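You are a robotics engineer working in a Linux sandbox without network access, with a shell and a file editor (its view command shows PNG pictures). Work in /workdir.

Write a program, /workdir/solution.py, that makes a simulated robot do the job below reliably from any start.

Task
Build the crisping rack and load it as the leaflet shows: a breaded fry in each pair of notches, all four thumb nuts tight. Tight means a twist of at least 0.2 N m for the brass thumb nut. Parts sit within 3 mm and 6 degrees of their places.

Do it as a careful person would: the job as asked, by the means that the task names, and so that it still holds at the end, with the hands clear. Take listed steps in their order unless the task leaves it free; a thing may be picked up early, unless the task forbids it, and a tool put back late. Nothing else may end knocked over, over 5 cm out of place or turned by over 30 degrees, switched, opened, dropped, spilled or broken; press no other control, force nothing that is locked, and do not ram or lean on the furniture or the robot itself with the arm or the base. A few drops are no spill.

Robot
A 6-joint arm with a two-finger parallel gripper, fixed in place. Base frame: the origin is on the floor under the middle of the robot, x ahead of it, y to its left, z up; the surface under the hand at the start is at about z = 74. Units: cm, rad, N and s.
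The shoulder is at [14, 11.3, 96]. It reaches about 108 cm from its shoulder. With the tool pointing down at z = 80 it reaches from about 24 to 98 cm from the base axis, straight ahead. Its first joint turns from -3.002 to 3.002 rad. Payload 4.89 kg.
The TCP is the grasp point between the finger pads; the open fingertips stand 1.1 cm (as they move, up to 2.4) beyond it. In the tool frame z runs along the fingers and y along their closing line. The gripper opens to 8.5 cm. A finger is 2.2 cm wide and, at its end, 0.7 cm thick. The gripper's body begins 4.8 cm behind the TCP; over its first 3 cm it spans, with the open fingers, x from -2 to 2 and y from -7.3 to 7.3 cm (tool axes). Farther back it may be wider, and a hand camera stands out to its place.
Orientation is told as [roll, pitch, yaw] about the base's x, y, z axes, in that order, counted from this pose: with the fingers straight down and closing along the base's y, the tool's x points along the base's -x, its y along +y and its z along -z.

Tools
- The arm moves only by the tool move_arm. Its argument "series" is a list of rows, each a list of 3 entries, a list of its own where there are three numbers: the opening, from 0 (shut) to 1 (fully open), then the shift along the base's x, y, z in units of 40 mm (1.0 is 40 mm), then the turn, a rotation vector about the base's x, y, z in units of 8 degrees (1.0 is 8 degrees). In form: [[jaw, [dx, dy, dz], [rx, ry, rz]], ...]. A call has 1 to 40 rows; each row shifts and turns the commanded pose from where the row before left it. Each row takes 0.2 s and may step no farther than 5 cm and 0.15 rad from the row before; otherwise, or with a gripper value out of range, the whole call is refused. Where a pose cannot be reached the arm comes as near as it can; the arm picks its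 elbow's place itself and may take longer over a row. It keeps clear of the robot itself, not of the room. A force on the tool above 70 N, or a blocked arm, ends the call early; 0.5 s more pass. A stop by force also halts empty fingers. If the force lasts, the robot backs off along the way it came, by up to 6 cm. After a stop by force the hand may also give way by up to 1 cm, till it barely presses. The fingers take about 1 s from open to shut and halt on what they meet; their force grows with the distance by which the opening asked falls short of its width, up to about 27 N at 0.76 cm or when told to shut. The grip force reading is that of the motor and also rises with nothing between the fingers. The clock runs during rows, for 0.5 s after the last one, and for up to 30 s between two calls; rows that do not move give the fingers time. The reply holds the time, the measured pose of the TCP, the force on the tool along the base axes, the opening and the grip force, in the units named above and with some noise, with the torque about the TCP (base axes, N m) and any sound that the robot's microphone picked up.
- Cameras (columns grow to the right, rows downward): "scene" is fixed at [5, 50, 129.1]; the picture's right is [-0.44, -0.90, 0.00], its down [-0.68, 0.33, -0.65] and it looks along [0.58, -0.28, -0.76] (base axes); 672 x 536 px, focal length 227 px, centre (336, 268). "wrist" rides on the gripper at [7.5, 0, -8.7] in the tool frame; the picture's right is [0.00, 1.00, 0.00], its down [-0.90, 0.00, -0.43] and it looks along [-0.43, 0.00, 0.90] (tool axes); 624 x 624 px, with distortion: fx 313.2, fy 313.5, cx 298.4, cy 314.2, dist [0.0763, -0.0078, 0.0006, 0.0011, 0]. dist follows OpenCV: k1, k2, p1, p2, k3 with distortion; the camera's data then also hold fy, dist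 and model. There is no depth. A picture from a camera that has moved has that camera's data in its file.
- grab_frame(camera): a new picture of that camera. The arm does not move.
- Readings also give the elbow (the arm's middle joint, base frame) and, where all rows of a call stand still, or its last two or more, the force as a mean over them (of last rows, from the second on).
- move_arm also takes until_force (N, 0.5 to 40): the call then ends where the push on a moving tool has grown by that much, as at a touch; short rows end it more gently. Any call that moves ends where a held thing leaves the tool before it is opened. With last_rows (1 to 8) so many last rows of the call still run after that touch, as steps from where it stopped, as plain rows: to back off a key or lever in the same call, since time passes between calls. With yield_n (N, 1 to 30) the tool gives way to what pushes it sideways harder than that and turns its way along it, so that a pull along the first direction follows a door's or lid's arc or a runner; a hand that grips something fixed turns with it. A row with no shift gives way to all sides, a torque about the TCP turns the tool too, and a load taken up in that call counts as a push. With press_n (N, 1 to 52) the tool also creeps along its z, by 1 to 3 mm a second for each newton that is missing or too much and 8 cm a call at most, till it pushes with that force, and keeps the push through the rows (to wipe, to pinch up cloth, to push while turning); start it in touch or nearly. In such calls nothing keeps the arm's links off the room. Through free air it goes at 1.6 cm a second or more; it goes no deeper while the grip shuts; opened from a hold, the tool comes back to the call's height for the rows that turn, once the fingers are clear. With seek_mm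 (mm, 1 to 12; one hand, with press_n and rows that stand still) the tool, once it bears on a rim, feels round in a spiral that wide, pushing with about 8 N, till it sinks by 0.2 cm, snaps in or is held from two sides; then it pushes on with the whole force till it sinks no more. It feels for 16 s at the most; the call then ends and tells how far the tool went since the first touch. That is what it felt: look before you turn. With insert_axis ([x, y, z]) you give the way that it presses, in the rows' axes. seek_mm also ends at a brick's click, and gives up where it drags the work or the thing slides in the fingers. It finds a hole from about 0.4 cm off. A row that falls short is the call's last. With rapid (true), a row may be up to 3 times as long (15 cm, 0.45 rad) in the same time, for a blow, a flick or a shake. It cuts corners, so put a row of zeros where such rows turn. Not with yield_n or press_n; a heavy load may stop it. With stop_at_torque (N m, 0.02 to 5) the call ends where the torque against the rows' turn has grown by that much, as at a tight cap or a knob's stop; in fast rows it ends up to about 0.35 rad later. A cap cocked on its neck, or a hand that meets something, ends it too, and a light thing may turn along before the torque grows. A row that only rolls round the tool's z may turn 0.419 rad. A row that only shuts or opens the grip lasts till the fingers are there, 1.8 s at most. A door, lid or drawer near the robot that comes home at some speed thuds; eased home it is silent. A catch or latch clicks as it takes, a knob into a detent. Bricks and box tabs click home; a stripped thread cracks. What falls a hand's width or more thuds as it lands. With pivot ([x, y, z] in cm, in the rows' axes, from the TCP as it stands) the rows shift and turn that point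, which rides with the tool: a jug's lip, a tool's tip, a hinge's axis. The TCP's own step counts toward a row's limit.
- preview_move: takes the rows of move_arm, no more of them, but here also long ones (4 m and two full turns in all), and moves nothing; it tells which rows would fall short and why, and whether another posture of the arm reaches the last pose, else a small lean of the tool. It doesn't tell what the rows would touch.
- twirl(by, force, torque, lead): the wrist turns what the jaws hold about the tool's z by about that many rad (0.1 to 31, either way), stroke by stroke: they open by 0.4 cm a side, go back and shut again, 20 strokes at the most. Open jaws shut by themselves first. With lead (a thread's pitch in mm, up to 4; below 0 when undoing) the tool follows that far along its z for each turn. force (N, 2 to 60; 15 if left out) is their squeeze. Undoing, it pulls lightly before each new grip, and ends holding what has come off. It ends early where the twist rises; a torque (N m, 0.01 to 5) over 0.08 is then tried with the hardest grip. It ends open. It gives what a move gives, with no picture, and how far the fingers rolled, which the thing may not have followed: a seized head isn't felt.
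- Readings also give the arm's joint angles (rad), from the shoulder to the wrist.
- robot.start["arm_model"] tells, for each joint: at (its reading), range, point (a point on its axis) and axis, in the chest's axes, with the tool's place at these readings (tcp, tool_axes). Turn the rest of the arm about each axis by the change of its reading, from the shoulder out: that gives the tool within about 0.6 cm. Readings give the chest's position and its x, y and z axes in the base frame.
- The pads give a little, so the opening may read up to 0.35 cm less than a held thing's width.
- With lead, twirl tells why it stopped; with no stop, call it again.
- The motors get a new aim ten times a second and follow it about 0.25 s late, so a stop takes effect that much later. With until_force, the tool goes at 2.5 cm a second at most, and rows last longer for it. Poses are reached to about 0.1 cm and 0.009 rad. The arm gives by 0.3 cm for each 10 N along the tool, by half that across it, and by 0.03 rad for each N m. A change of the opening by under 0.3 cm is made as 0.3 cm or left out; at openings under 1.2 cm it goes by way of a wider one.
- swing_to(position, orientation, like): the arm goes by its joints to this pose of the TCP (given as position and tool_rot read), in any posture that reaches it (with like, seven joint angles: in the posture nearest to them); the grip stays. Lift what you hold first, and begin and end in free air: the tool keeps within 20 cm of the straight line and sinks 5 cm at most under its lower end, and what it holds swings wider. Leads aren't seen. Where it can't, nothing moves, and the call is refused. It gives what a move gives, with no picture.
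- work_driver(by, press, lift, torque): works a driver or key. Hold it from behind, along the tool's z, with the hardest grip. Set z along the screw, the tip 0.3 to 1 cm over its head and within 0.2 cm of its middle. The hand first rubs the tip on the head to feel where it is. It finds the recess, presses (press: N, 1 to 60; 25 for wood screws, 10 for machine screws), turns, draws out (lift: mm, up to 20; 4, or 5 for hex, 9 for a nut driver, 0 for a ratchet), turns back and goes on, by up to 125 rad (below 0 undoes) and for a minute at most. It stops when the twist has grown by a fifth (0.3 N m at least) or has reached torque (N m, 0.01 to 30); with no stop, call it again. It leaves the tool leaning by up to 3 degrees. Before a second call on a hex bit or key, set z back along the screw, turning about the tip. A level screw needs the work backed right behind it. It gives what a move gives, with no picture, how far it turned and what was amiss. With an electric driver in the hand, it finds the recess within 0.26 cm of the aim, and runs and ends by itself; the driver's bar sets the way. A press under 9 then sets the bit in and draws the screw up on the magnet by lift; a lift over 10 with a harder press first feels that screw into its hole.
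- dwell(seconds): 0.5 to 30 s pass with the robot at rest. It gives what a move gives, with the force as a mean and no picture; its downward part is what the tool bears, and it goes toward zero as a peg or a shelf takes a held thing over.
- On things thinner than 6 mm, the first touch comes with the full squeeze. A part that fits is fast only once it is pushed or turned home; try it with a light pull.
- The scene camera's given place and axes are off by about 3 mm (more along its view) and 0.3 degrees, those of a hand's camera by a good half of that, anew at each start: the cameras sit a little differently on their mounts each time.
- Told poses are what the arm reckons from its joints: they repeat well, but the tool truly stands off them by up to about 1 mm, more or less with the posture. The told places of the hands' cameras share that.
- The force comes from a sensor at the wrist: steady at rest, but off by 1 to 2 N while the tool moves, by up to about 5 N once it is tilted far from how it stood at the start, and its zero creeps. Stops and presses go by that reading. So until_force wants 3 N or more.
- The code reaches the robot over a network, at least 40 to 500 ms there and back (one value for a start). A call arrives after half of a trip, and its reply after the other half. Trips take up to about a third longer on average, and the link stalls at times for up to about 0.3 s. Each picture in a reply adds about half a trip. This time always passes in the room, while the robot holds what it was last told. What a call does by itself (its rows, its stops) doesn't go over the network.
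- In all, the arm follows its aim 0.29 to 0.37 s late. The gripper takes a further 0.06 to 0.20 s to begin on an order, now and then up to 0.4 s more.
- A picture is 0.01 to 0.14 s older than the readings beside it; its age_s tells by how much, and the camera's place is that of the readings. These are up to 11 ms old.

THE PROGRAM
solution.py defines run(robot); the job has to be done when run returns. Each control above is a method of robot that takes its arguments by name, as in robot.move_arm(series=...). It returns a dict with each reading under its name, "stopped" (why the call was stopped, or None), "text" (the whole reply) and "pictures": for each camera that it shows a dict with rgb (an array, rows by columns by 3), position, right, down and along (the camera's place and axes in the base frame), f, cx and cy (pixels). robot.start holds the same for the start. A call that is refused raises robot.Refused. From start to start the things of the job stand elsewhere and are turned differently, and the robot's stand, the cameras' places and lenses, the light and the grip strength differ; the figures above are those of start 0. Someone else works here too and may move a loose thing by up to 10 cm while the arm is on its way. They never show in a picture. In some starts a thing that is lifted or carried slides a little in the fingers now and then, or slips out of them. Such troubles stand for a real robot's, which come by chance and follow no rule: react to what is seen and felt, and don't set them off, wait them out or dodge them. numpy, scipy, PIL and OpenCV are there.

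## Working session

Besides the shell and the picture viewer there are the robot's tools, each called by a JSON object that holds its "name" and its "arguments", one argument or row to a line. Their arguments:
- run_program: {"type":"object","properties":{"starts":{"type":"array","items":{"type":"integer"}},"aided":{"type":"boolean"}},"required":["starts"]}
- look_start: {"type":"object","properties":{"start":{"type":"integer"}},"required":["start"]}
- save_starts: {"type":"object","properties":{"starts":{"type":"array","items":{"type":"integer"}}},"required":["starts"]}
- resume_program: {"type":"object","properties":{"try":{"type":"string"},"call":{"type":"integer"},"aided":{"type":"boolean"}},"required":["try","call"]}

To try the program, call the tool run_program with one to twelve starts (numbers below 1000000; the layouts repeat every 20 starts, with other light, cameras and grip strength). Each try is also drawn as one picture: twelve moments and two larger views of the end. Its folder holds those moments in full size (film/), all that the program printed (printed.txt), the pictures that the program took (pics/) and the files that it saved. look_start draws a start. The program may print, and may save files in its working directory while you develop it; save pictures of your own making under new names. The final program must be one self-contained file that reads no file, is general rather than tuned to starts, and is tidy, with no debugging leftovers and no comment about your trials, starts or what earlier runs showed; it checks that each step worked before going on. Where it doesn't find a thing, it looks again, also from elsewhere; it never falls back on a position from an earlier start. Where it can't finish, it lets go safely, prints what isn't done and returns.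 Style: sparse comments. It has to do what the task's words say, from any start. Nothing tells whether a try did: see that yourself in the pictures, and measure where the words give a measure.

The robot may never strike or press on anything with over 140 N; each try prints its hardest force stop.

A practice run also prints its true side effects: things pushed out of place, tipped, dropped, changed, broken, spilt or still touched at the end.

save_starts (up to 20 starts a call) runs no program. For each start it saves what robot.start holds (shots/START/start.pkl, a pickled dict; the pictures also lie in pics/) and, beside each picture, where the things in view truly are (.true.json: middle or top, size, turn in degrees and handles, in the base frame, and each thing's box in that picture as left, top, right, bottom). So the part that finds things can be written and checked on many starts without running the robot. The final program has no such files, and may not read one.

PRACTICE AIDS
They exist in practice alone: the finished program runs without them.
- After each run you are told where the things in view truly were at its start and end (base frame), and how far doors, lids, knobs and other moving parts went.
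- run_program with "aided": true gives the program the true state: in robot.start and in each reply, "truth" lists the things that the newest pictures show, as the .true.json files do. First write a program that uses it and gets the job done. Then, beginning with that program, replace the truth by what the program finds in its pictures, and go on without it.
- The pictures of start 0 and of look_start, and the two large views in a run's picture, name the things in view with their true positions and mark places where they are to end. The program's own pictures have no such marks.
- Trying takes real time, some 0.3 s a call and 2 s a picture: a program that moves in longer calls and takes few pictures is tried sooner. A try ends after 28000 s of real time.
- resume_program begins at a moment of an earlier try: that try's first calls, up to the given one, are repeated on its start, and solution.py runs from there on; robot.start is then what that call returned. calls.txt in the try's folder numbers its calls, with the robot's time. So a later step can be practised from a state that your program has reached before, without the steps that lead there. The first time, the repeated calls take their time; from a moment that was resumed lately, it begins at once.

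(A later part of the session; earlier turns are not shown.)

```bash
cd /workdir; cat dev/p2a_view.py dev/p2b_parts.py
```

```text
def box(x, y, z):
    return np.array(list(itertools.product(x, y, z)), float)


def ring(radius, z, centre=(0, 0), n=24):
    a = np.arange(n) * 2 * np.pi / n
    return np.stack([centre[0] + radius * np.cos(a), centre[1] + radius * np.sin(a), np.full(n, z)], 1)


def hand_boxes(gap):
    """Fingers, linkage and palm as (x, y, z) ranges in the tool frame."""
    g, tip = gap / 2, tip_reach(gap)
    half = [((-1.1, 1.1), (g, g + 0.75), (tip - 1.0, tip)),
            ((-1.1, 1.1), (g, g + 1.4), (tip - 4.2, tip - 0.6)),
            ((-1.4, 1.4), (g, g + 3.1), (tip - 6.0, tip - 4.2)),
            ((-2.0, 2.0), (min(g, 2.5), 7.3), (-7.8, tip - 6.0)),
            ((-2.0, 2.0), (0.0, 3.0), (-7.8, -4.8))]
    return half + [(x, (-y[1], -y[0]), z) for x, y, z in half]


LIGHT = np.array([1.0, 1.0, 1.0]) / 3
BLUE = np.array([-1.0, 0.0, 1.0])
RED = np.array([1.0, -1.0, 0.0])
YELLOW = np.array([0.0, 1.0, -1.0])


def camera_pose(picture):
    T = pose(picture["position"])
    axes = np.array([picture["right"], picture["down"], picture["along"]], float).T
    T[:3, :3] = Rotation.from_matrix(axes).as_matrix()
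    return T


class View:
    """A white-balanced picture with its camera. Pixels that the hand covers are not free."""

    def __init__(self, picture, tool=None, gap=FULL_GAP, mount=np.eye(4)):
        self.told = camera_pose(picture)
        self.tool = tool
        self.focal = np.array([picture["f"], picture.get("fy", picture["f"])], float)
        self.centre = np.array([picture["cx"], picture["cy"]], float)
        self.dist = np.array(picture.get("dist", np.zeros(5)), float)
        self.remount(mount)
        rgb = np.asarray(picture["rgb"], np.float32)
        self.size = np.array(rgb.shape[1::-1])
        self.free = np.ones(rgb.shape[:2], np.uint8)
        if tool is not None:
            self.free = self.past([apply(tool, box(*ranges)) for ranges in hand_boxes(gap)]).free
        pixels = rgb[::4, ::4].reshape(-1, 3)
        level = pixels.mean(1)
        grey = pixels[(np.ptp(pixels, axis=1) < 0.3 * level) & (level > 55) & (level < 235)]
        if len(grey) > 500:
            rgb = rgb / np.median(grey / grey.mean(1, keepdims=True), axis=0)
        self.rgb = cv2.GaussianBlur(rgb, (0, 0), 0.7)

    def past(self, solids):
        """This view, less the pixels that these convex solids cover."""
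        view, free = copy.copy(self), np.ones_like(self.free)
        for corners in solids:
            cv2.fillConvexPoly(free, cv2.convexHull(self.project(corners).clip(-2000, 2000).astype(np.int32)), 0)
        view.free = self.free & cv2.erode(free, np.ones((3, 3), np.uint8))
        return view

    def remount(self, mount):
        self.pose = self.told @ mount
        self.eye = self.pose[:3, 3]

    def project(self, points):
        q = (np.asarray(points, float) - self.eye) @ self.pose[:3, :3]
        depth = np.maximum(q[..., 2], 1e-3)
        x, y = (q[..., 0] / depth).clip(-2.5, 2.5), (q[..., 1] / depth).clip(-2.5, 2.5)
        k1, k2, p1, p2, k3 = self.dist
        r = x * x + y * y
        near = np.minimum(r, 3.0)
        gain = 1 + near * (k1 + near * (k2 + near * k3))
        bent = np.stack([x * gain + 2 * p1 * x * y + p2 * (r + 2 * x * x),
                         y * gain + 2 * p2 * x * y + p1 * (r + 2 * y * y)], -1)
        return bent * self.focal + self.centre

    def scale(self, point):
        """Pixels to the centimetre there."""
        return self.focal[0] / np.linalg.norm(np.asarray(point) - self.eye, axis=-1)

    def rays(self, pixels):
        flat = (np.asarray(pixels, float).reshape(-1, 1, 2) - self.centre) / self.focal
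        straight = cv2.undistortPoints(flat, np.eye(3), self.dist).reshape(-1, 2)
        return unit(np.c_[straight, np.ones(len(straight))] @ self.pose[:3, :3].T)

    def hit(self, pixels, z):
        d = self.rays(pixels)
        return self.eye + d * ((z - self.eye[2]) / np.minimum(d[:, 2], -1e-3))[:, None]

    def sample(self, pixels, image=None):
        flat = pixels.reshape(len(pixels), -1, 2).astype(np.float32)
        image = self.rgb if image is None else image
        got = cv2.remap(image, flat[..., 0], flat[..., 1], cv2.INTER_LINEAR, borderMode=cv2.BORDER_REPLICATE)
        return got.reshape(pixels.shape[:-1] + image.shape[2:])

    def shows(self, pixels):
        inside = ((pixels >= 2) & (pixels <= self.size - 3)).all(-1)
        return inside & (self.sample(pixels, self.free) > 0)

    def plan(self, centre, z, width, cell):
        """The plane at height z as seen from straight above, and where it is in view."""
        steps = np.arange(-width / 2, width / 2, cell)
        points = np.stack(np.broadcast_arrays(centre[0] + steps[None], centre[1] + steps[:, None], z), -1)
        pixels = self.project(points)
        return points, self.sample(pixels), self.shows(pixels)


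def tint(rgb, cue):
    return rgb @ cue / (2 * rgb @ LIGHT + 30)


def fall(*cues):
    """An edge test: one of these cues is higher inside."""
    def test(inner, outer):
        return np.max([(inner - outer) @ c for c in cues], 0) / ((inner + outer) @ LIGHT + 30).mean(1, keepdims=True)
    return test


def fade(cue):
    """An edge test that shade doesn't fool: the tint is stronger inside."""
    return lambda inner, outer: tint(inner, cue) - tint(outer, cue)


class Outline:
    """The border of a convex patch or solid, with the test and the least contrast that mark it in a picture."""

    def __init__(self, corners, test, contrast, samples, keep=None, rough=0.05):
        self.corners, self.test, self.contrast = corners, test, contrast
        self.samples, self.keep, self.rough = samples, keep, rough

    def trace(self, eye, T):
        """Points on the border as it is seen from there, with its direction at each, in the thing's frame."""
        rays = apply(T, self.corners) - eye
        flat = rays[:, :2] / np.maximum(-rays[:, 2:], 0.5)
        order = cv2.convexHull((1000 * flat).astype(np.float32), returnPoints=False)[:, 0]
        order = np.r_[order, order[0]]
        run = np.r_[0, np.cumsum(np.linalg.norm(np.diff(flat[order], axis=0), axis=1))]
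        at = np.interp((np.arange(self.samples) + 0.5) / self.samples * run[-1], run, np.arange(len(run)))
        k = np.minimum(at.astype(int), len(order) - 2)
        sides = np.diff(self.corners[order], axis=0)[k]
        points = self.corners[order[k]] + sides * (at - k)[:, None]
        wanted = self.keep(points, apply(inv(T), eye)) if self.keep else slice(None)
        return points[wanted], unit(sides)[wanted]


class Line(Outline):
    """A chain of edges of a metal part that are always in sight from above."""

    def __init__(self, corners, spacing):
        super().__init__(np.array(corners, float), fall(LIGHT, -LIGHT), 0.015, 0)
        pieces = [(a + s * (b - a), unit(b - a)) for a, b in zip(self.corners, self.corners[1:])
                  for n in [np.ceil(np.linalg.norm(b - a) / spacing)] for s in (np.arange(n) + 0.5) / n]
        self.pieces = np.array(pieces).transpose(1, 0, 2)

    def trace(self, eye, T):
        return self.pieces


class Edges:
    """Where a view has the outlines of a thing, searched across them from its supposed pose."""

    def __init__(self, view, outlines, T, reach):
        self.view = view
        steps = np.arange(-np.ceil(reach) - 2, np.ceil(reach) + 3)
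        found = []
        for outline in outlines:
            points, along = outline.trace(view.eye, T)
            if not len(points):
                continue
            at = view.project(apply(T, points))
            tangent = unit(view.project(apply(T, points + 0.02 * along)) - at)
            normal = np.stack([-tangent[:, 1], tangent[:, 0]], 1)
            lines = at[:, None] + steps[None, :, None] * normal[:, None]
            colours = view.sample(lines)
            slope = outline.test(colours[:, :-2], colours[:, 2:]) / outline.contrast
            inner = slope[:, 1:-1]
            peak = (inner >= slope[:, :-2]) & (inner >= slope[:, 2:])
            merit = peak * np.tanh(inner.clip(0) / 3) / (1 + (steps[2:-2] / (0.7 * reach)) ** 2)
            k, row = merit.argmax(1), np.arange(len(at))
            a, b, c = slope[row, k], slope[row, k + 1], slope[row, k + 2]
            offset = steps[k + 2] + (0.5 * (a - c) / np.minimum(a - 2 * b + c, -1e-6)).clip(-0.5, 0.5)
            clear = view.shows(lines)
            seen = clear[:, len(steps) // 2] & clear[row, k + 1] & clear[row, k + 3]
            weight = (merit[row, k] > 0) * (b - 0.4).clip(0, 1)
            rough = np.full(len(at), max(0.9, outline.rough * view.scale(T[:3, 3])))
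            found.append(np.c_[points, normal, (at * normal).sum(1) + offset, weight, rough][seen])
        found = np.concatenate(found) if found else np.zeros((0, 8))
        self.points, self.normals = found[:, :3], found[:, 3:5]
        self.lines, self.weights, self.rough = found[:, 5:].T

    def misses(self, T):
        return (self.view.project(apply(T, self.points)) * self.normals).sum(1) - self.lines

    def support(self, T):
        return float(self.weights @ (np.abs(self.misses(T)) < self.rough)), len(self.weights)


def settle(misses, edges, x, spread, slack):
    """Robust least squares from x, with a prior of that spread about zero."""
    weights, rough = np.concatenate([(e.weights, e.rough) for e in edges], axis=1)
    loose = np.flatnonzero(spread)
    x, prior = x.copy(), 1 / spread[loose] ** 2
    r = misses(x)
    J = np.stack([misses(x + 1e-4 * np.eye(len(x))[k]) - r for k in loose], 1) / 1e-4
    step = np.zeros(len(loose))
    for tolerance in (slack, slack, slack / 2, slack / 2, slack / 3):
        w = weights / (1 + ((r + J @ step) / np.maximum(tolerance, rough)) ** 2) ** 2
        step = -np.linalg.solve((J.T * w) @ J + np.diag(prior), (J.T * w) @ r + prior * x[loose])
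    x[loose] += step
    return x


def fit(views, outlines, guess, spread, reach):
    """The pose that lays the outlines on the pictures' edges, the share of them found there and the share in view."""
    x, spread = np.zeros(6), np.asarray(spread, float)
    for share in (1.0, 0.6, 0.3, 0.0):
        T = guess @ nudge(x)
        pixels = [max(2.0, max(share * reach, outlines[0].rough) * view.scale(T[:3, 3])) for view in views]
        edges = [Edges(view, outlines, T, n) for view, n in zip(views, pixels)]
        x = settle(lambda v: np.concatenate([e.misses(guess @ nudge(v)) for e in edges]), edges, x, spread, max(pixels))
    T = guess @ nudge(x)
    found, seen = np.sum([e.support(T) for e in edges], axis=0)
    return T, found / max(seen, 1), seen / len(views) / sum(len(o.trace(views[0].eye, T)[0]) for o in outlines)


POSTS = list(itertools.product((-11.5, 11.5), (-3.6, 3.6)))
POST_TOP = 11.3
PAN_FLOOR = 0.5
NOTCHES = (-6.6, -2.2, 2.2, 6.6)


def pan_outlines():
    tube = [[su * (12.81 + r * np.cos(t)), sv * (6.81 + r * np.sin(t)), 1.6 + 0.25 * np.sin(e)]
            for su, sv in itertools.product((-1, 1), repeat=2) for t in np.linspace(0, np.pi / 2, 7)
            for e in np.linspace(-1.2, 1.2, 9) for r in [1.45 + 0.25 * np.cos(e)]]
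    return [Outline(np.array(tube), fall(BLUE), 0.04, 240, keep)
            for keep in (lambda P, eye: np.abs(P[:, 0]) < 13.9, lambda P, eye: np.abs(P[:, 0]) >= 13.9)]


def rail_outlines():
    def lead_in(c):
        def open_above(P, eye):
            exit_at = P[:, 0] + 0.4 * (eye[0] - P[:, 0]) / (eye[2] - P[:, 2])
            return (np.abs(P[:, 1]) < 0.65) & (np.abs(exit_at - c) < 1.3)
        return Outline(box((c - 1.05, c + 1.05), (-0.7, 0.7), [0.5]), fall(LIGHT, -LIGHT), 0.015, 20, open_above)

    ends = [-10.55] + [c + d for c in NOTCHES for d in (-1.42, 1.42)] + [10.55]
    outlines = [lead_in(c) for c in NOTCHES]
    for span in zip(ends[::2], ends[1::2]):
        outlines.append(Outline(box(span, (-0.7, 0.7), [0.9]), fall(LIGHT, -LIGHT), 0.015, 20,
                                lambda P, eye: np.abs(P[:, 0]) < 10.3))
    for u in (-11.5, 11.5):
        outlines.append(Outline(ring(1.05, 0.9, (u, 0)), fall(LIGHT, -LIGHT), 0.015, 20,
                                lambda P, eye: np.abs(P[:, 0]) > 10.8))
        outlines.append(Outline(ring(0.36, 0.76, (u, 0)), fall(-LIGHT), 0.05, 16))
    return outlines


def fallen_rail_outlines():
    """A rail on its side, with its teeth towards y."""
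    notch = [(-1.42, 0.9), (-1.05, 0.5), (-1.05, -0.1), (1.05, -0.1), (1.05, 0.5), (1.42, 0.9)]
    teeth = [(-10.6, 0.9)] + [(c + x, y) for c in NOTCHES for x, y in notch] + [(10.6, 0.9)]
    ends = [Line([(u + 1.05 * np.sin(a), y, 1.05 * np.cos(a)) for a in (-0.9, -0.3, 0.3, 0.9)], 0.3)
            for u in (-11.5, 11.5) for y in (-0.9, 0.9)]
    return [Line([(x, y, 0.7) for x, y in teeth], 0.25), Line(box((-10.6, 10.6), [-0.9], [0.7]), 0.6)] + ends


class NotchSides(Outline):
    """The borders of the notches' sides, which are duller than a rail's level faces."""

    def __init__(self):
        super().__init__(None, fall(-LIGHT), 0.02, 6)

    def trace(self, eye, T):
        u, _, z = apply(inv(T), eye)
        borders = []
        for c, side in itertools.product(NOTCHES, (-1, 1)):
            behind = side * (u - c) - 1.05
            if behind < 0.65 * z:
                low = -0.1 if behind < 0 else 0.5
                borders += [(c + 1.42 * side, 0.9, side), (c + 1.05 * side, low, -side)]
        across = np.linspace(-0.5, 0.5, self.samples)
        return (np.array([(x, y, h) for x, h, _ in borders for y in across]),
                np.array([(0.0, way, 0.0) for _, _, way in borders for _ in across]))


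def barrel(radius, height):
    return np.r_[ring(radius, -height / 2), ring(radius, height / 2)]


def tipped_nut_outlines(tilt):
    """The borders of a nut's disc and hub, with its top tipped towards x."""
    tipped = pose(pitch=tilt)

    def border(own, other, samples):
        def beside_other(P, eye):
            x, y, z = apply(inv(tipped), P + np.linspace(-3, 3, 61)[:, None, None] * unit(eye - P)).T
            return ~((np.hypot(x, y) < other[0]) & (other[1] < z) & (z < other[2])).any(1)
        corners = apply(tipped, np.r_[ring(own[0], own[1]), ring(own[0], own[2])])
        return Outline(corners, lambda *sides: np.maximum(fade(YELLOW)(*sides), fall(LIGHT)(*sides)), 0.04, samples,
                       beside_other, 0.12)

    disc, hub = (1.32, -0.17, 0.73), (0.71, -0.73, -0.17)
    hole = [Outline(apply(tipped, ring(0.31, 0.78)), fall(-LIGHT), 0.04, 24)] * (tilt < 1)
    return [border(disc, hub, 48), border(hub, disc, 48)] + hole


def fry_corners():
    section = np.array([(0.83, 0.61), (0.55, 0.89), (-0.55, 0.89), (-0.83, 0.61)])
    section = np.r_[section, -section]
    return np.concatenate([np.c_[np.full(8, side * x), size * section]
                           for side in (-1, 1) for x, size in ((5.06, 1.0), (5.47, 0.69))])


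PAN = pan_outlines()
RAIL = rail_outlines()
FALLEN_RAIL = fallen_rail_outlines()
UPTURNED_RAIL = [Line(box((-10.6, 10.6), [y], [0.9]), 0.7) for y in (-0.7, 0.7)] + RAIL[-4:]
HELD_RAIL = [NotchSides(), Outline(box((-10.5, 10.5), (-0.7, 0.7), [0.9]), fall(LIGHT, -LIGHT), 0.015, 80,
                                   lambda P, eye: (np.abs(np.abs(np.abs(P[:, 0]) - 4.4) - 2.2) > 1.5) & (P[:, 0] * eye[0] > 0))]
SPACER = [Outline(barrel(0.93, 4.0), fade(RED), 0.03, 40, rough=0.08),
          Outline(ring(0.95, 2.0), fall(RED, LIGHT), 0.025, 36),
          Outline(ring(0.38, 1.88), fall(-LIGHT), 0.04, 16, rough=0.08)]
FALLEN_SPACER = [Outline(barrel(0.93, 4.0)[:, ::-1], fade(RED), 0.03, 60, rough=0.1)]
NUT = [Outline(ring(1.38, 0.78), fall(YELLOW, LIGHT), 0.025, 48, rough=0.07),
       Outline(ring(0.31, 0.78), fall(-LIGHT), 0.04, 24)]
UPTURNED_NUT = [Outline(ring(1.38, 0.22), fall(YELLOW, LIGHT), 0.025, 48, rough=0.07),
                Outline(ring(0.43, 0.78), fall(-LIGHT), 0.04, 24)]
FRY = [Outline(fry_corners(), fade(YELLOW), 0.02, 60, lambda P, eye: np.abs(P[:, 0]) < 4.7, 0.13),
       Outline(fry_corners(), fade(YELLOW), 0.02, 300, lambda P, eye: np.abs(P[:, 0]) > 4.9, 0.13)]
FLAT = np.array([0.6, 0.6, 0, 0, 0, 0.1])
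SLOPING = np.array([0.6, 0.6, 0.6, 0, 0.06, 0.05])


def calibrate(views, pan):
    """The hand camera's error on its mount, and the pan's pose, from views of the pan's rim."""
    mount_error, arm_error = [0.15, 0.15, 0.25] + [0.003] * 3, [0.03] * 3 + [0.0006] * 3
    spread = np.array(mount_error + [0.5, 0.5, 0, 0, 0, 0.03] + arm_error * len(views))
    x = np.zeros(len(spread))

    def misses(y):
        for view, own in zip(views, y[12:].reshape(-1, 6)):
            view.remount(nudge(y[:6] + own))
        return np.concatenate([e.misses(pan @ nudge(y[6:12])) for e in edges])

    for reach in (7, 4, 2, 2):
        edges = [Edges(view, PAN, pan @ nudge(x[6:12]), reach) for view in views]
        x = settle(misses, edges, x, spread, reach)
    weights = np.concatenate([e.weights for e in edges])
    return nudge(x[:6]), pan @ nudge(x[6:12]), weights @ (np.abs(misses(x)) < 0.9) / max(len(weights), 1)
```

```bash
cd /workdir; cat dev/p3_arm.py
```

```text
class Arm:
    """Turns poses into rows, and keeps track of the commanded pose."""

    def __init__(self, robot):
        self.robot = robot
        self.reply = robot.start
        model = robot.start["arm_model"]
        joints, axes = np.array(model["point"]), np.array(model["axis"])
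        self.hub = joints[0] + robot.start["chest position"]
        self.side = abs((joints[5] - joints[0]) @ axes[1])
        flat = joints - np.outer(joints @ axes[1], axes[1])
        self.span = np.linalg.norm(flat[3] - flat[1]) + np.linalg.norm(flat[4] - flat[3])
        self.link = abs((joints[6] - joints[5]) @ axes[5])
        self.stem = abs((model["tcp"] - joints[5]) @ axes[6])
        self.opening = self.gap
        self.forget()

    @property
    def gap(self):
        return self.reply["finger_gap"]

    @property
    def measured(self):
        roll, pitch, yaw = self.reply["tool_rot"]
        T = pose(self.reply["position"], yaw, pitch, roll)
        T[:3, :3] = T[:3, :3] @ FINGERS_DOWN
        return T

    @property
    def dropped(self):
        return "left the tool" in (self.reply["stopped"] or "")

    def forget(self):
        self.aim = self.measured
        self.agreed = 1

    def polar(self, p):
        d = np.asarray(p)[:2] - self.hub[:2]
        return np.hypot(*d), np.arctan2(d[1], d[0])

    def swing(self, T):
        """The first joint's angle at this pose, and the wrist's place."""
        wrist = T[:3, 3] - T[:3, 2] * self.stem
        r, azimuth = self.polar(wrist)
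        return azimuth - np.arcsin(min(1.0, self.side / max(r, 1e-6))), wrist

    def roll(self, T):
        return wrap(yaw_of(T) - self.swing(T)[0])

    def strain(self, T):
        """A cost that favours a mildly turned last joint, and the wrist on the robot's side of the hand."""
        return 0.35 * abs(self.roll(T)) + 0.08 * (self.polar(self.swing(T)[1])[0] - self.polar(T[:3, 3])[0])

    def joints(self, T):
        """Where the two middle joints of the wrist and the forearm's end are at this pose."""
        turn, wrist = self.swing(T)
        across = heading(turn + np.pi / 2)
        knuckle = wrist - self.link * unit(np.cross(T[:3, 2], across))
        return np.array([wrist, knuckle, knuckle - self.side * across])

    def slack(self, T):
        """How far inside its reach the arm is at this pose; below zero it is outside."""
        wrist, _, forearm = self.joints(T)
        return min(self.span - 1.5 - np.linalg.norm(forearm - self.hub), self.polar(T[:3, 3])[0] - 27.5,
                   self.polar(wrist)[0] - 27.5 - 5 * np.hypot(*T[:2, 2]), 20.0 * (2.95 - abs(self.roll(T))))

    def between(self, A, B, shares):
        """Poses on the way from A to B, which curves round the shoulder and turns as the last joint allows."""
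        turn = self.roll(B) - self.roll(A) + wrap(self.swing(B)[0] - self.swing(A)[0])
        a, b = (pose(yaw=-yaw_of(T))[:3, :3] @ T[:3, :3] for T in (A, B))
        tilt = Rotation.from_matrix(b @ a.T).as_rotvec()
        start, end = (np.array([*self.polar(T[:3, 3]), T[2, 3] - self.hub[2]]) for T in (A, B))
        way = []
        for s in shares:
            radius, azimuth, z = start + s * (end - start)
            T = pose(self.hub + radius * heading(azimuth) + z * UP, yaw_of(A) + s * turn)
            T[:3, :3] = T[:3, :3] @ Rotation.from_rotvec(s * tilt).as_matrix() @ a
            way.append(T)
        return way, np.linalg.norm((end - start) * (1, max(start[0], end[0]), 1)), abs(turn) + np.linalg.norm(tilt)

    def leg(self, A, B, step):
        _, length, turn = self.between(A, B, [])
        rows = max(length / step, turn / 0.13)
        if rows <= 2 or step < 1:
            n = max(1, int(np.ceil(rows)))
            return self.between(A, B, np.arange(1, n + 1) / n)[0]
        pace = np.array([0.4] + [1.0] * int(np.ceil(rows - 0.8)) + [0.4])
        return self.between(A, B, np.cumsum(pace) / pace.sum())[0]

    def series(self, start, way):
        rows = []
        for A, B in zip([start] + way, way):
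            turn = Rotation.from_matrix(B[:3, :3] @ A[:3, :3].T).as_rotvec()
            rows.append([min(1.0, self.opening / FULL_GAP), ((B[:3, 3] - A[:3, 3]) / 4).tolist(),
                         (turn / np.radians(8)).tolist()])
        return rows

    def move(self, *goals, step=4.0, opening=None, rest=0, **options):
        """Goes through the goals; tells whether it got to the last."""
        if opening is not None:
            self.opening = opening
        way = []
        for goal in goals:
            way += self.leg(way[-1] if way else self.aim, goal, step)
        way += [way[-1] if way else self.aim] * rest
        for k in range(0, len(way), 40):
            part = way[k:k + 40]
            start = self.aim
            self.reply = self.robot.move_arm(series=self.series(start, part), **options)
            miss = self.measured[:3, 3] - part[-1][:3, 3]
            twist = Rotation.from_matrix(self.measured[:3, :3] @ part[-1][:3, :3].T).as_rotvec()
            stopped = self.reply["stopped"]
            if stopped and "on the row's line" in stopped and len(goals) == 1:
                line = unit(part[-1][:3, 3] - start[:3, 3])
                self.aim = shifted(part[-1], line * (miss @ line))
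                return False
            if stopped or "short" in self.reply["text"] or np.linalg.norm(miss) > 0.8 or np.linalg.norm(twist) > 0.05:
                self.forget()
                return False
            self.aim = part[-1]
            if not options and np.linalg.norm(miss) < 0.3 and goals:
                # Readings scatter about the commanded pose, so their running mean tells it.
                self.agreed = min(self.agreed + 1, 8)
                self.aim = shifted(self.aim, miss / self.agreed)
                self.aim[:3, :3] = Rotation.from_rotvec(twist / self.agreed).as_matrix() @ self.aim[:3, :3]
        return True

    def grip(self, opening):
        self.move(opening=opening, rest=3)
        return self.gap

    def twirl(self, **options):
        """Tells how far the fingers rolled, and whether the twist stopped them."""
        self.reply = self.robot.twirl(force=15.0, **options)
        self.forget()
        self.opening = self.gap
        return abs(self.reply.get("fingers rolled", 0.0)), "rose" in (self.reply["stopped"] or "")
```

```bash
cd /workdir; cat dev/p2c_find.py; cat dev/p9_dev.py
```

```text
def blobs(mask, points, least, most):
    """The places that each connected patch of a plan covers, for areas in this range (cm2)."""
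    cell = apart(points[0, 0], points[0, 1])
    count, labels, stats, _ = cv2.connectedComponentsWithStats(mask.astype(np.uint8))
    for k in range(1, count):
        x, y, w, h, area = stats[k]
        if least <= area * cell ** 2 <= most:
            yield points[y:y + h, x:x + w][labels[y:y + h, x:x + w] == k]


def oblong(points):
    """Middle, direction of the long side, length and width."""
    middle, (a, b), angle = cv2.minAreaRect(points[:, :2].astype(np.float32))
    return np.array(middle), np.radians(angle + 90 * (b > a)), max(a, b), min(a, b)


def ground(view, z, cell):
    """A plan of what lies below the hand camera; for the scene camera, of all that the arm reaches."""
    if view.tool is None:
        return view.plan((20, 0), z, 190, cell)
    return view.plan(view.hit([view.centre - (0, 30)], z)[0], z, min(3.0 * (view.eye[2] - z), 110.0), cell)


def find_pan(view):
    """Looks for a blue oblong of the pan's size with no blue just round it."""
    cell = 0.5
    points, rgb, shown = ground(view, TABLE + 1.6, cell)
    blue = (shown * np.where(tint(rgb, BLUE) > 0.08, 1, -1)).astype(np.float32)
    grid = np.stack(np.meshgrid(*[np.arange(-37, 38) * cell] * 2, [0.0]), -1)[:, :, 0]
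    guesses = []
    for yaw in np.arange(0, np.pi, 0.08):
        outside = (np.abs(apply(pose(yaw=-yaw), grid)[..., :2]) - (14.5, 8.5)).max(-1)
        band = np.where(np.abs(outside) < 1.2, -np.sign(outside), 0)
        score = cv2.filter2D(blue, -1, (band - band.mean()).astype(np.float32), borderType=cv2.BORDER_CONSTANT)
        best = np.unravel_index(score.argmax(), score.shape)
        guesses.append((score[best], at_height(pose(points[best], yaw), TABLE)))
    guesses.sort(key=lambda g: -g[0])
    fits = [fit([view], PAN, T, [1, 1, 0, 0, 0, 0.1], 1.2) for _, T in guesses[:6]]
    T, support, seen = max(fits, key=lambda f: f[1] * f[2])
    return T if support > 0.55 and support * seen > 0.42 else None


def holes(view, z):
    """Dark spots with a lighter ring round them."""
    points, rgb, shown = ground(view, z, 0.1)
    light = cv2.GaussianBlur((rgb @ LIGHT).astype(np.float32), (0, 0), 1.0) + 10
    hoop = np.zeros((15, 15), np.uint8)
    cv2.circle(hoop, (7, 7), 7, 1)
    depth = cv2.erode(light, hoop) / light * cv2.erode(shown.astype(np.uint8), hoop)
    peaks = (depth > 1.2) & (depth == cv2.dilate(depth, np.ones((11, 11))))
    return points[peaks][np.argsort(-depth[peaks])[:40]]


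def colour_at(view, T, points, cue):
    rgb = view.sample(view.project(apply(T, points)))
    return float(np.median(tint(rgb, cue))), float(np.median(rgb @ LIGHT))


def find_rails(view, kind):
    for a, b in itertools.combinations(holes(view, kind.level + 0.8), 2):
        if abs(apart(a, b) - 23) < 0.7:
            d = b - a
            guess = at_height(pose((a + b) / 2, np.arctan2(d[1], d[0])), kind.level)
            T, support, seen = fit([view], kind.outlines, guess, FLAT, 0.25)
            if support > 0.72 and seen > 0.6:
                yield T, support


def edge_field(view, z, cell):
    """A plan of the edges as complex numbers, their angles doubled so that it doesn't matter which side is lighter."""
    points, rgb, shown = ground(view, z, cell / 3)
    light = np.log(rgb @ LIGHT + 15).astype(np.float32)
    slope = cv2.Sobel(light, -1, 1, 0) + 1j * cv2.Sobel(light, -1, 0, 1)
    field = slope ** 2 / (np.abs(slope) ** 2 + 0.06) * cv2.erode(shown.astype(np.uint8), np.ones((5, 5)))
    return points[1::3, 1::3], ndimage.uniform_filter(field, 3)[1::3, 1::3]


def find_stray_rails(view, kind):
    """Matches the rail's edges at all turns and at several heights, as it may lie on other things."""
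    cell, yaws = 0.3, np.arange(0, 2 * np.pi, 0.05)
    at, along = (np.concatenate(x) @ [1, 1j, 0] for x in zip(*(o.trace(1000 * UP, np.eye(4)) for o in kind.outlines)))
    peaks = []
    for z in kind.level + np.array([0, 1.3, 2.8, 4.5]):
        points, field = edge_field(view, z + 0.8, cell)
        n = fft.next_fast_len(len(field) + 20)
        spectrum, scores = fft.fft2(field.astype(np.complex64), (n, n)), []
        for turn in np.exp(1j * yaws):
            pattern, cells = np.zeros((n, n), np.complex64), np.round(at * turn / cell)
            np.add.at(pattern, (cells.imag.astype(int), cells.real.astype(int)), -(along * turn) ** 2 / len(at))
            scores.append(fft.ifft2(spectrum * fft.fft2(pattern).conj()).real[:len(field), :len(field)])
        best, which = np.max(scores, 0), np.argmax(scores, 0)
        peaks += [(best[i, j], at_height(pose(points[i, j], yaws[which[i, j]]), z))
                  for i, j in np.argwhere((best > 0.2) & (best == ndimage.maximum_filter(best, 9)))]
    for _, guess in sorted(peaks, key=lambda peak: -peak[0])[:20]:
        T, support, seen = fit([view], kind.outlines, guess, SLOPING, 0.6)
        if support > 0.78 and seen > 0.7 and T[2, 3] - 11.5 * abs(T[2, 0]) > kind.level - 0.8:
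            yield T, support


def find_nuts(view, kind):
    for p in holes(view, kind.level + 0.78):
        T, support, seen = fit([view], kind.outlines, at_height(pose(p), kind.level), FLAT * [1, 1, 0, 0, 0, 0], 0.25)
        yellow, light = colour_at(view, T, ring(1.15, 0.5), YELLOW)
        if support > 0.8 and seen > 0.7 and (yellow > 0.08 or light > 200):
            yield T, support


def find_tipped_nuts(view, kind):
    points, rgb, shown = ground(view, kind.level, 0.15)
    brass = cv2.morphologyEx((shown & (tint(rgb, YELLOW) > 0.15)).astype(np.uint8), cv2.MORPH_CLOSE, np.ones((7, 7)))
    for patch in blobs(brass, points, 2.0, 11):
        middle = np.r_[oblong(patch)[0], kind.level]
        T, support, seen = max((fit([view], kind.outlines, pose(middle, yaw), FLAT * [1, 1, 0, 0, 0, 3], 0.5)
                                for yaw in np.arange(12) * np.pi / 6), key=lambda f: f[1])
        if support > 0.55 and seen > 0.7:
            yield T, support


def red_patches(view, z):
    points, rgb, shown = ground(view, z, 0.15)
    return blobs(shown & (tint(rgb, RED) > 0.12) & (tint(rgb, RED) > 1.3 * tint(rgb, YELLOW)), points, 1.0, 18)


def find_spacers(view, kind):
    for patch in red_patches(view, kind.level):
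        guess = pose([*oblong(patch)[0], kind.level])
        T, support, seen = fit([view], kind.outlines, guess, FLAT * [1, 1, 0, 0, 0, 0], 0.5)
        if support > 0.68 and seen > 0.7:
            yield T, support


def find_fallen_spacers(view, kind):
    for patch in red_patches(view, kind.level):
        middle, yaw, _, _ = oblong(patch)
        T, support, seen = max((fit([view], kind.outlines, pose([*middle, kind.level], yaw + turn), FLAT, 0.5)
                                for turn in (-0.4, 0, 0.4)), key=lambda f: f[1])
        if support > 0.7 and seen > 0.8:
            yield T, support


def find_fries(view, kind):
    points, rgb, shown = ground(view, kind.level, 0.15)
    mask = cv2.morphologyEx((shown & (tint(rgb, YELLOW) > 0.06)).astype(np.uint8), cv2.MORPH_OPEN, np.ones((5, 5)))
    for patch in blobs(mask, points, 10, 55):
        middle, yaw, length, breadth = oblong(patch)
        if 9 < length < 14.5 and breadth < 4.5:
            T, support, seen = fit([view], kind.outlines, pose([*middle, kind.level], yaw), FLAT, 0.5)
            if support > 0.62 and seen > 0.8:
                yield T, support


def triangulate(views):
    """Places of the features that two of these views share."""
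    sift, seen = cv2.SIFT_create(1500, contrastThreshold=0.025), []
    for view in views:
        spots, marks = sift.detectAndCompute((view.rgb @ LIGHT).clip(0, 255).astype(np.uint8), view.free)
        if len(spots) > 2:
            seen.append((view.eye, view.rays([s.pt for s in spots]), marks))
    places = [np.zeros((0, 3))]
    for (a, rays_a, marks_a), (b, rays_b, marks_b) in itertools.combinations(seen, 2):
        matches = cv2.BFMatcher().knnMatch(marks_a, marks_b, 2)
        pairs = [(m.queryIdx, m.trainIdx) for m, other in matches if m.distance < 0.8 * other.distance]
        i, j = np.array(pairs, int).reshape(-1, 2).T
        u, w = rays_a[i], rays_b[j]
        n = np.cross(u, w)
        sine = np.linalg.norm(n, axis=1) + 1e-6
        s = (np.cross(b - a, w) * n).sum(1) / sine ** 2
        places.append((a + u * s[:, None])[(sine > 0.14) & (s > 8) & (np.abs(n @ (b - a)) < 0.003 * s * sine)])
    return np.concatenate(places)


class Leaflet:
    """The board that leans on the table, as a wedge. Its frame has x along its foot and y behind it."""
    WIDTH, HEIGHT = 42.0, 30.5

    def __init__(self, points, views):
        middle = points.mean(0)
        normal = np.linalg.svd(points - middle, full_matrices=False)[2][2]
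        normal *= np.sign(normal[2])
        self.front = unit(normal * [1, 1, 0])
        self.lean = np.arcsin(normal[2])
        foot = middle + (self.front * np.tan(self.lean) - UP) * (middle[2] - TABLE)
        self.frame = pose(foot, np.arctan2(self.front[0], -self.front[1]))
        top, depth = self.HEIGHT * np.cos(self.lean), self.HEIGHT * np.sin(self.lean)
        self.ends = self.find_ends(apply(inv(self.frame), points)[:, 0], np.array([0, depth, top]), views)
        face = [(x, s * depth, s * top) for x in np.linspace(*self.ends, 40) for s in np.linspace(0, 1, 24)]
        sides = [(x, y, s * top) for x in self.ends for s in np.linspace(0, 1, 18) for y in np.arange(s * depth, depth + 8, 1.5)]
        self.points = apply(self.frame, face + sides)

    def find_ends(self, along, side, views):
        """Where the white face gives way to what is behind it; failing that, as far out as it could."""
        least, most = np.sort(np.percentile(along, [97, 3]) - (self.WIDTH, 0))
        starts = np.arange(least - 2, most + 2, 0.2)
        edge = np.linspace(0.03, 0.97, 30)[:, None] * side + starts[:, None, None] * [1, 0, 0]
        score = np.zeros(len(starts))
        for view, (x, out) in itertools.product(views, ((0, -0.35), (self.WIDTH, 0.35))):
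            a, b = (view.project(apply(self.frame, edge + (x + d, 0, 0))) for d in (-out, out))
            inner, outer = view.sample(a) @ LIGHT, view.sample(b) @ LIGHT
            score += (((inner - outer) / (inner + outer + 30)).clip(-0.1, 0.2) * view.shows(a) * view.shows(b)).sum(1)
        if score.max() > 4:
            least = most = starts[score.argmax()]
        return least - 0.2, most + self.WIDTH + 0.2

    def hides(self, eye, p):
        a, b = apply(inv(self.frame @ pose(roll=-self.lean)), [eye, p])
        return a[1] < 0 < b[1] and self.ends[0] < np.interp(0, (a[1], b[1]), (a[0], b[0])) < self.ends[1]


def find_leaflet(views):
    points = triangulate(views)
    points = points[points[:, 2] > TABLE + 2]
    if len(points) < 40:
        return None
    trios = points[np.random.default_rng(0).integers(len(points), size=(400, 3))]
    normals = unit(np.cross(trios[:, 1] - trios[:, 0], trios[:, 2] - trios[:, 0]))
    on = np.abs(((points - trios[:, :1]) * normals[:, None]).sum(-1)) < 0.3
    on &= (np.abs(np.abs(normals[:, 2:]) - 0.5) < 0.25)
    best = on[on.sum(1).argmax()]
    return Leaflet(points[best], views) if best.sum() >= 30 else None


import time as _time, json as _json, traceback as _tb
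_out = open('log.txt', 'w')
_depth = [0]
def _fmt(x):
    if isinstance(x, np.ndarray) and x.shape == (4, 4):
        e = Rotation.from_matrix(x[:3, :3] @ (FINGERS_DOWN if x[2, 2] < 0 else np.eye(3))).as_euler('xyz')
        return '<%.2f %.2f %.2f|%.3f %.3f %.3f>' % (*x[:3, 3], *e)
    if isinstance(x, np.bool_): return str(bool(x))
    if isinstance(x, Thing): return '%s%s' % (x.kind.name, _fmt(x.T))
    if isinstance(x, Kind): return x.name
    if isinstance(x, View): return 'view'
    if isinstance(x, (float, np.floating)): return '%.2f' % x
    if isinstance(x, Grasp): return 'grasp(%.2f %s %.1f %s)' % (x.cost, _fmt(x.tool), x.gap, x.kind.name)
    if isinstance(x, (list, tuple)): return '(' + ' '.join(_fmt(y) for y in x[:6]) + ')'
    if isinstance(x, np.ndarray): return np.array2string(x, precision=2, suppress_small=True)[:70]
    return str(x)[:60]
def _log(*a):
    _out.write(' ' * _depth[0] + ' '.join(str(x) for x in a) + '\n'); _out.flush()
def _wrap(cls, name, extra=None, enter=False):
    if not hasattr(cls, name): return
    f = getattr(cls, name)
    def g(self, *a, **k):
        if enter: _log('>', name, *map(_fmt, a))
        _depth[0] += enter
        try: r = f(self, *a, **k)
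        finally: _depth[0] -= enter
        _log('<' if enter else '=', name, *([] if enter else map(_fmt, a)), *([k] if k else []), '->', _fmt(r), extra(self) if extra else '')
        return r
    setattr(cls, name, g)
_spent = {}; _known = []
class _Robot:
    def __init__(self, robot): self.r = robot; self.n = 0; self.start = robot.start; self.Refused = robot.Refused; self.pic = 0
    def __getattr__(self, name):
        def call(**k):
            self.n += 1
            t0 = _time.time()
            r = getattr(self.r, name)(**k)
            _spent[name] = _spent.get(name, 0) + _time.time() - t0
            if name == 'twirl' and 'fingers rolled' not in r: _log('KEYS', list(r))
            if name == 'grab_frame':
                _log('#%d' % self.n, 'picture', k['camera'])
                T = r.get('truth') or []
                if isinstance(T, dict): T = T.get('things') or [x for v in T.values() for x in (v.get('things', []) if isinstance(v, dict) else v)]
                for t in T:
                    key = np.array(t['centre'] + [t['tilt'] / 10])
                    if not any(n == t['name'] and np.abs(key - c).max() < 0.15 for n, c in _known):
                        _known.append((t['name'], key))
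                        if self.n > 21: _log('TRUE', t['name'], t['centre'], t['yaw'], t['tilt'])
            elif 'position' in r:
                o = {a: b for a, b in k.items() if a != 'series'}
                notes = [l for l in r['text'].split('\n') if not l.startswith(('time', 'position', 'tool_rot', 'ft_force', 'torque', 'finger_gap', 'grip_force', 'joint', 'elbow', 'chest', 'mean'))]
                _log('#%d' % self.n, name, len(k.get('series', [])), o or '', 't', r['time'], r['position'], r['tool_rot'], 'F', r['ft_force'], 'gap', r['finger_gap'], r['grip_force'], ' | '.join(notes)[:330])
            return r
        return call
_fit = fit
_last = [None]
def fit(*a):
    r = _fit(*a); _last[0] = r
    return r
_best = best_fit
def best_fit(*a):
    r = _best(*a); _last[0] = r
    return r
_sup = lambda j: 'sup %.2f seen %.2f' % _last[0][1:]
for _n in ('fill', 'pick', 'place', 'survey', 'search', 'spot_pan', 'thread_on', 'put_down', 'line_up', 'tighten', 'review', 'check', 'lay', 'withdraw'): _wrap(Job, _n, enter=True)
_wrap(Job, 'see_held', lambda j: _sup(j) + ' held ' + _fmt(j.held) + ' at ' + _fmt(j.arm.measured @ j.held))
_wrap(Job, 'follow_pan', lambda j: _sup(j) + ' ' + _fmt(j.pan)); _wrap(Job, 'seated', _sup); _wrap(Job, 'lower'); _wrap(Job, 'choose'); _wrap(Job, 'close_in'); _wrap(Job, 'examine')
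_take = Job.take_stock
def _t(self, *a, **k):
    r = _take(self, *a, **k); _log('stock', len(r), 'of', ''.join(sorted(t.kind.name[0] for t in self.loose if not t.kind.becomes)), *[_fmt(t) for t in r if t.kind.becomes]); return r
Job.take_stock = _t
_survey = Job.survey
def _s(self):
    _survey(self); _log('mount', _fmt(self.mount), 'pan', _fmt(self.pan), 'leaflet', self.leaflet and _fmt(self.leaflet.frame))
    import pickle; pickle.dump((self.mount, self.pan, self.camera), open('cal.pkl', 'wb'))
    for t in self.loose: _log('  ', _fmt(t), t.sightings)
Job.survey = _s
_run = run
def run(robot):
    t = _time.time()
    try: _run(_Robot(robot))
    except Exception: _log(_tb.format_exc()); print(_tb.format_exc()[-600:])
    _log('real', _time.time() - t, _spent, _time.process_time())
```

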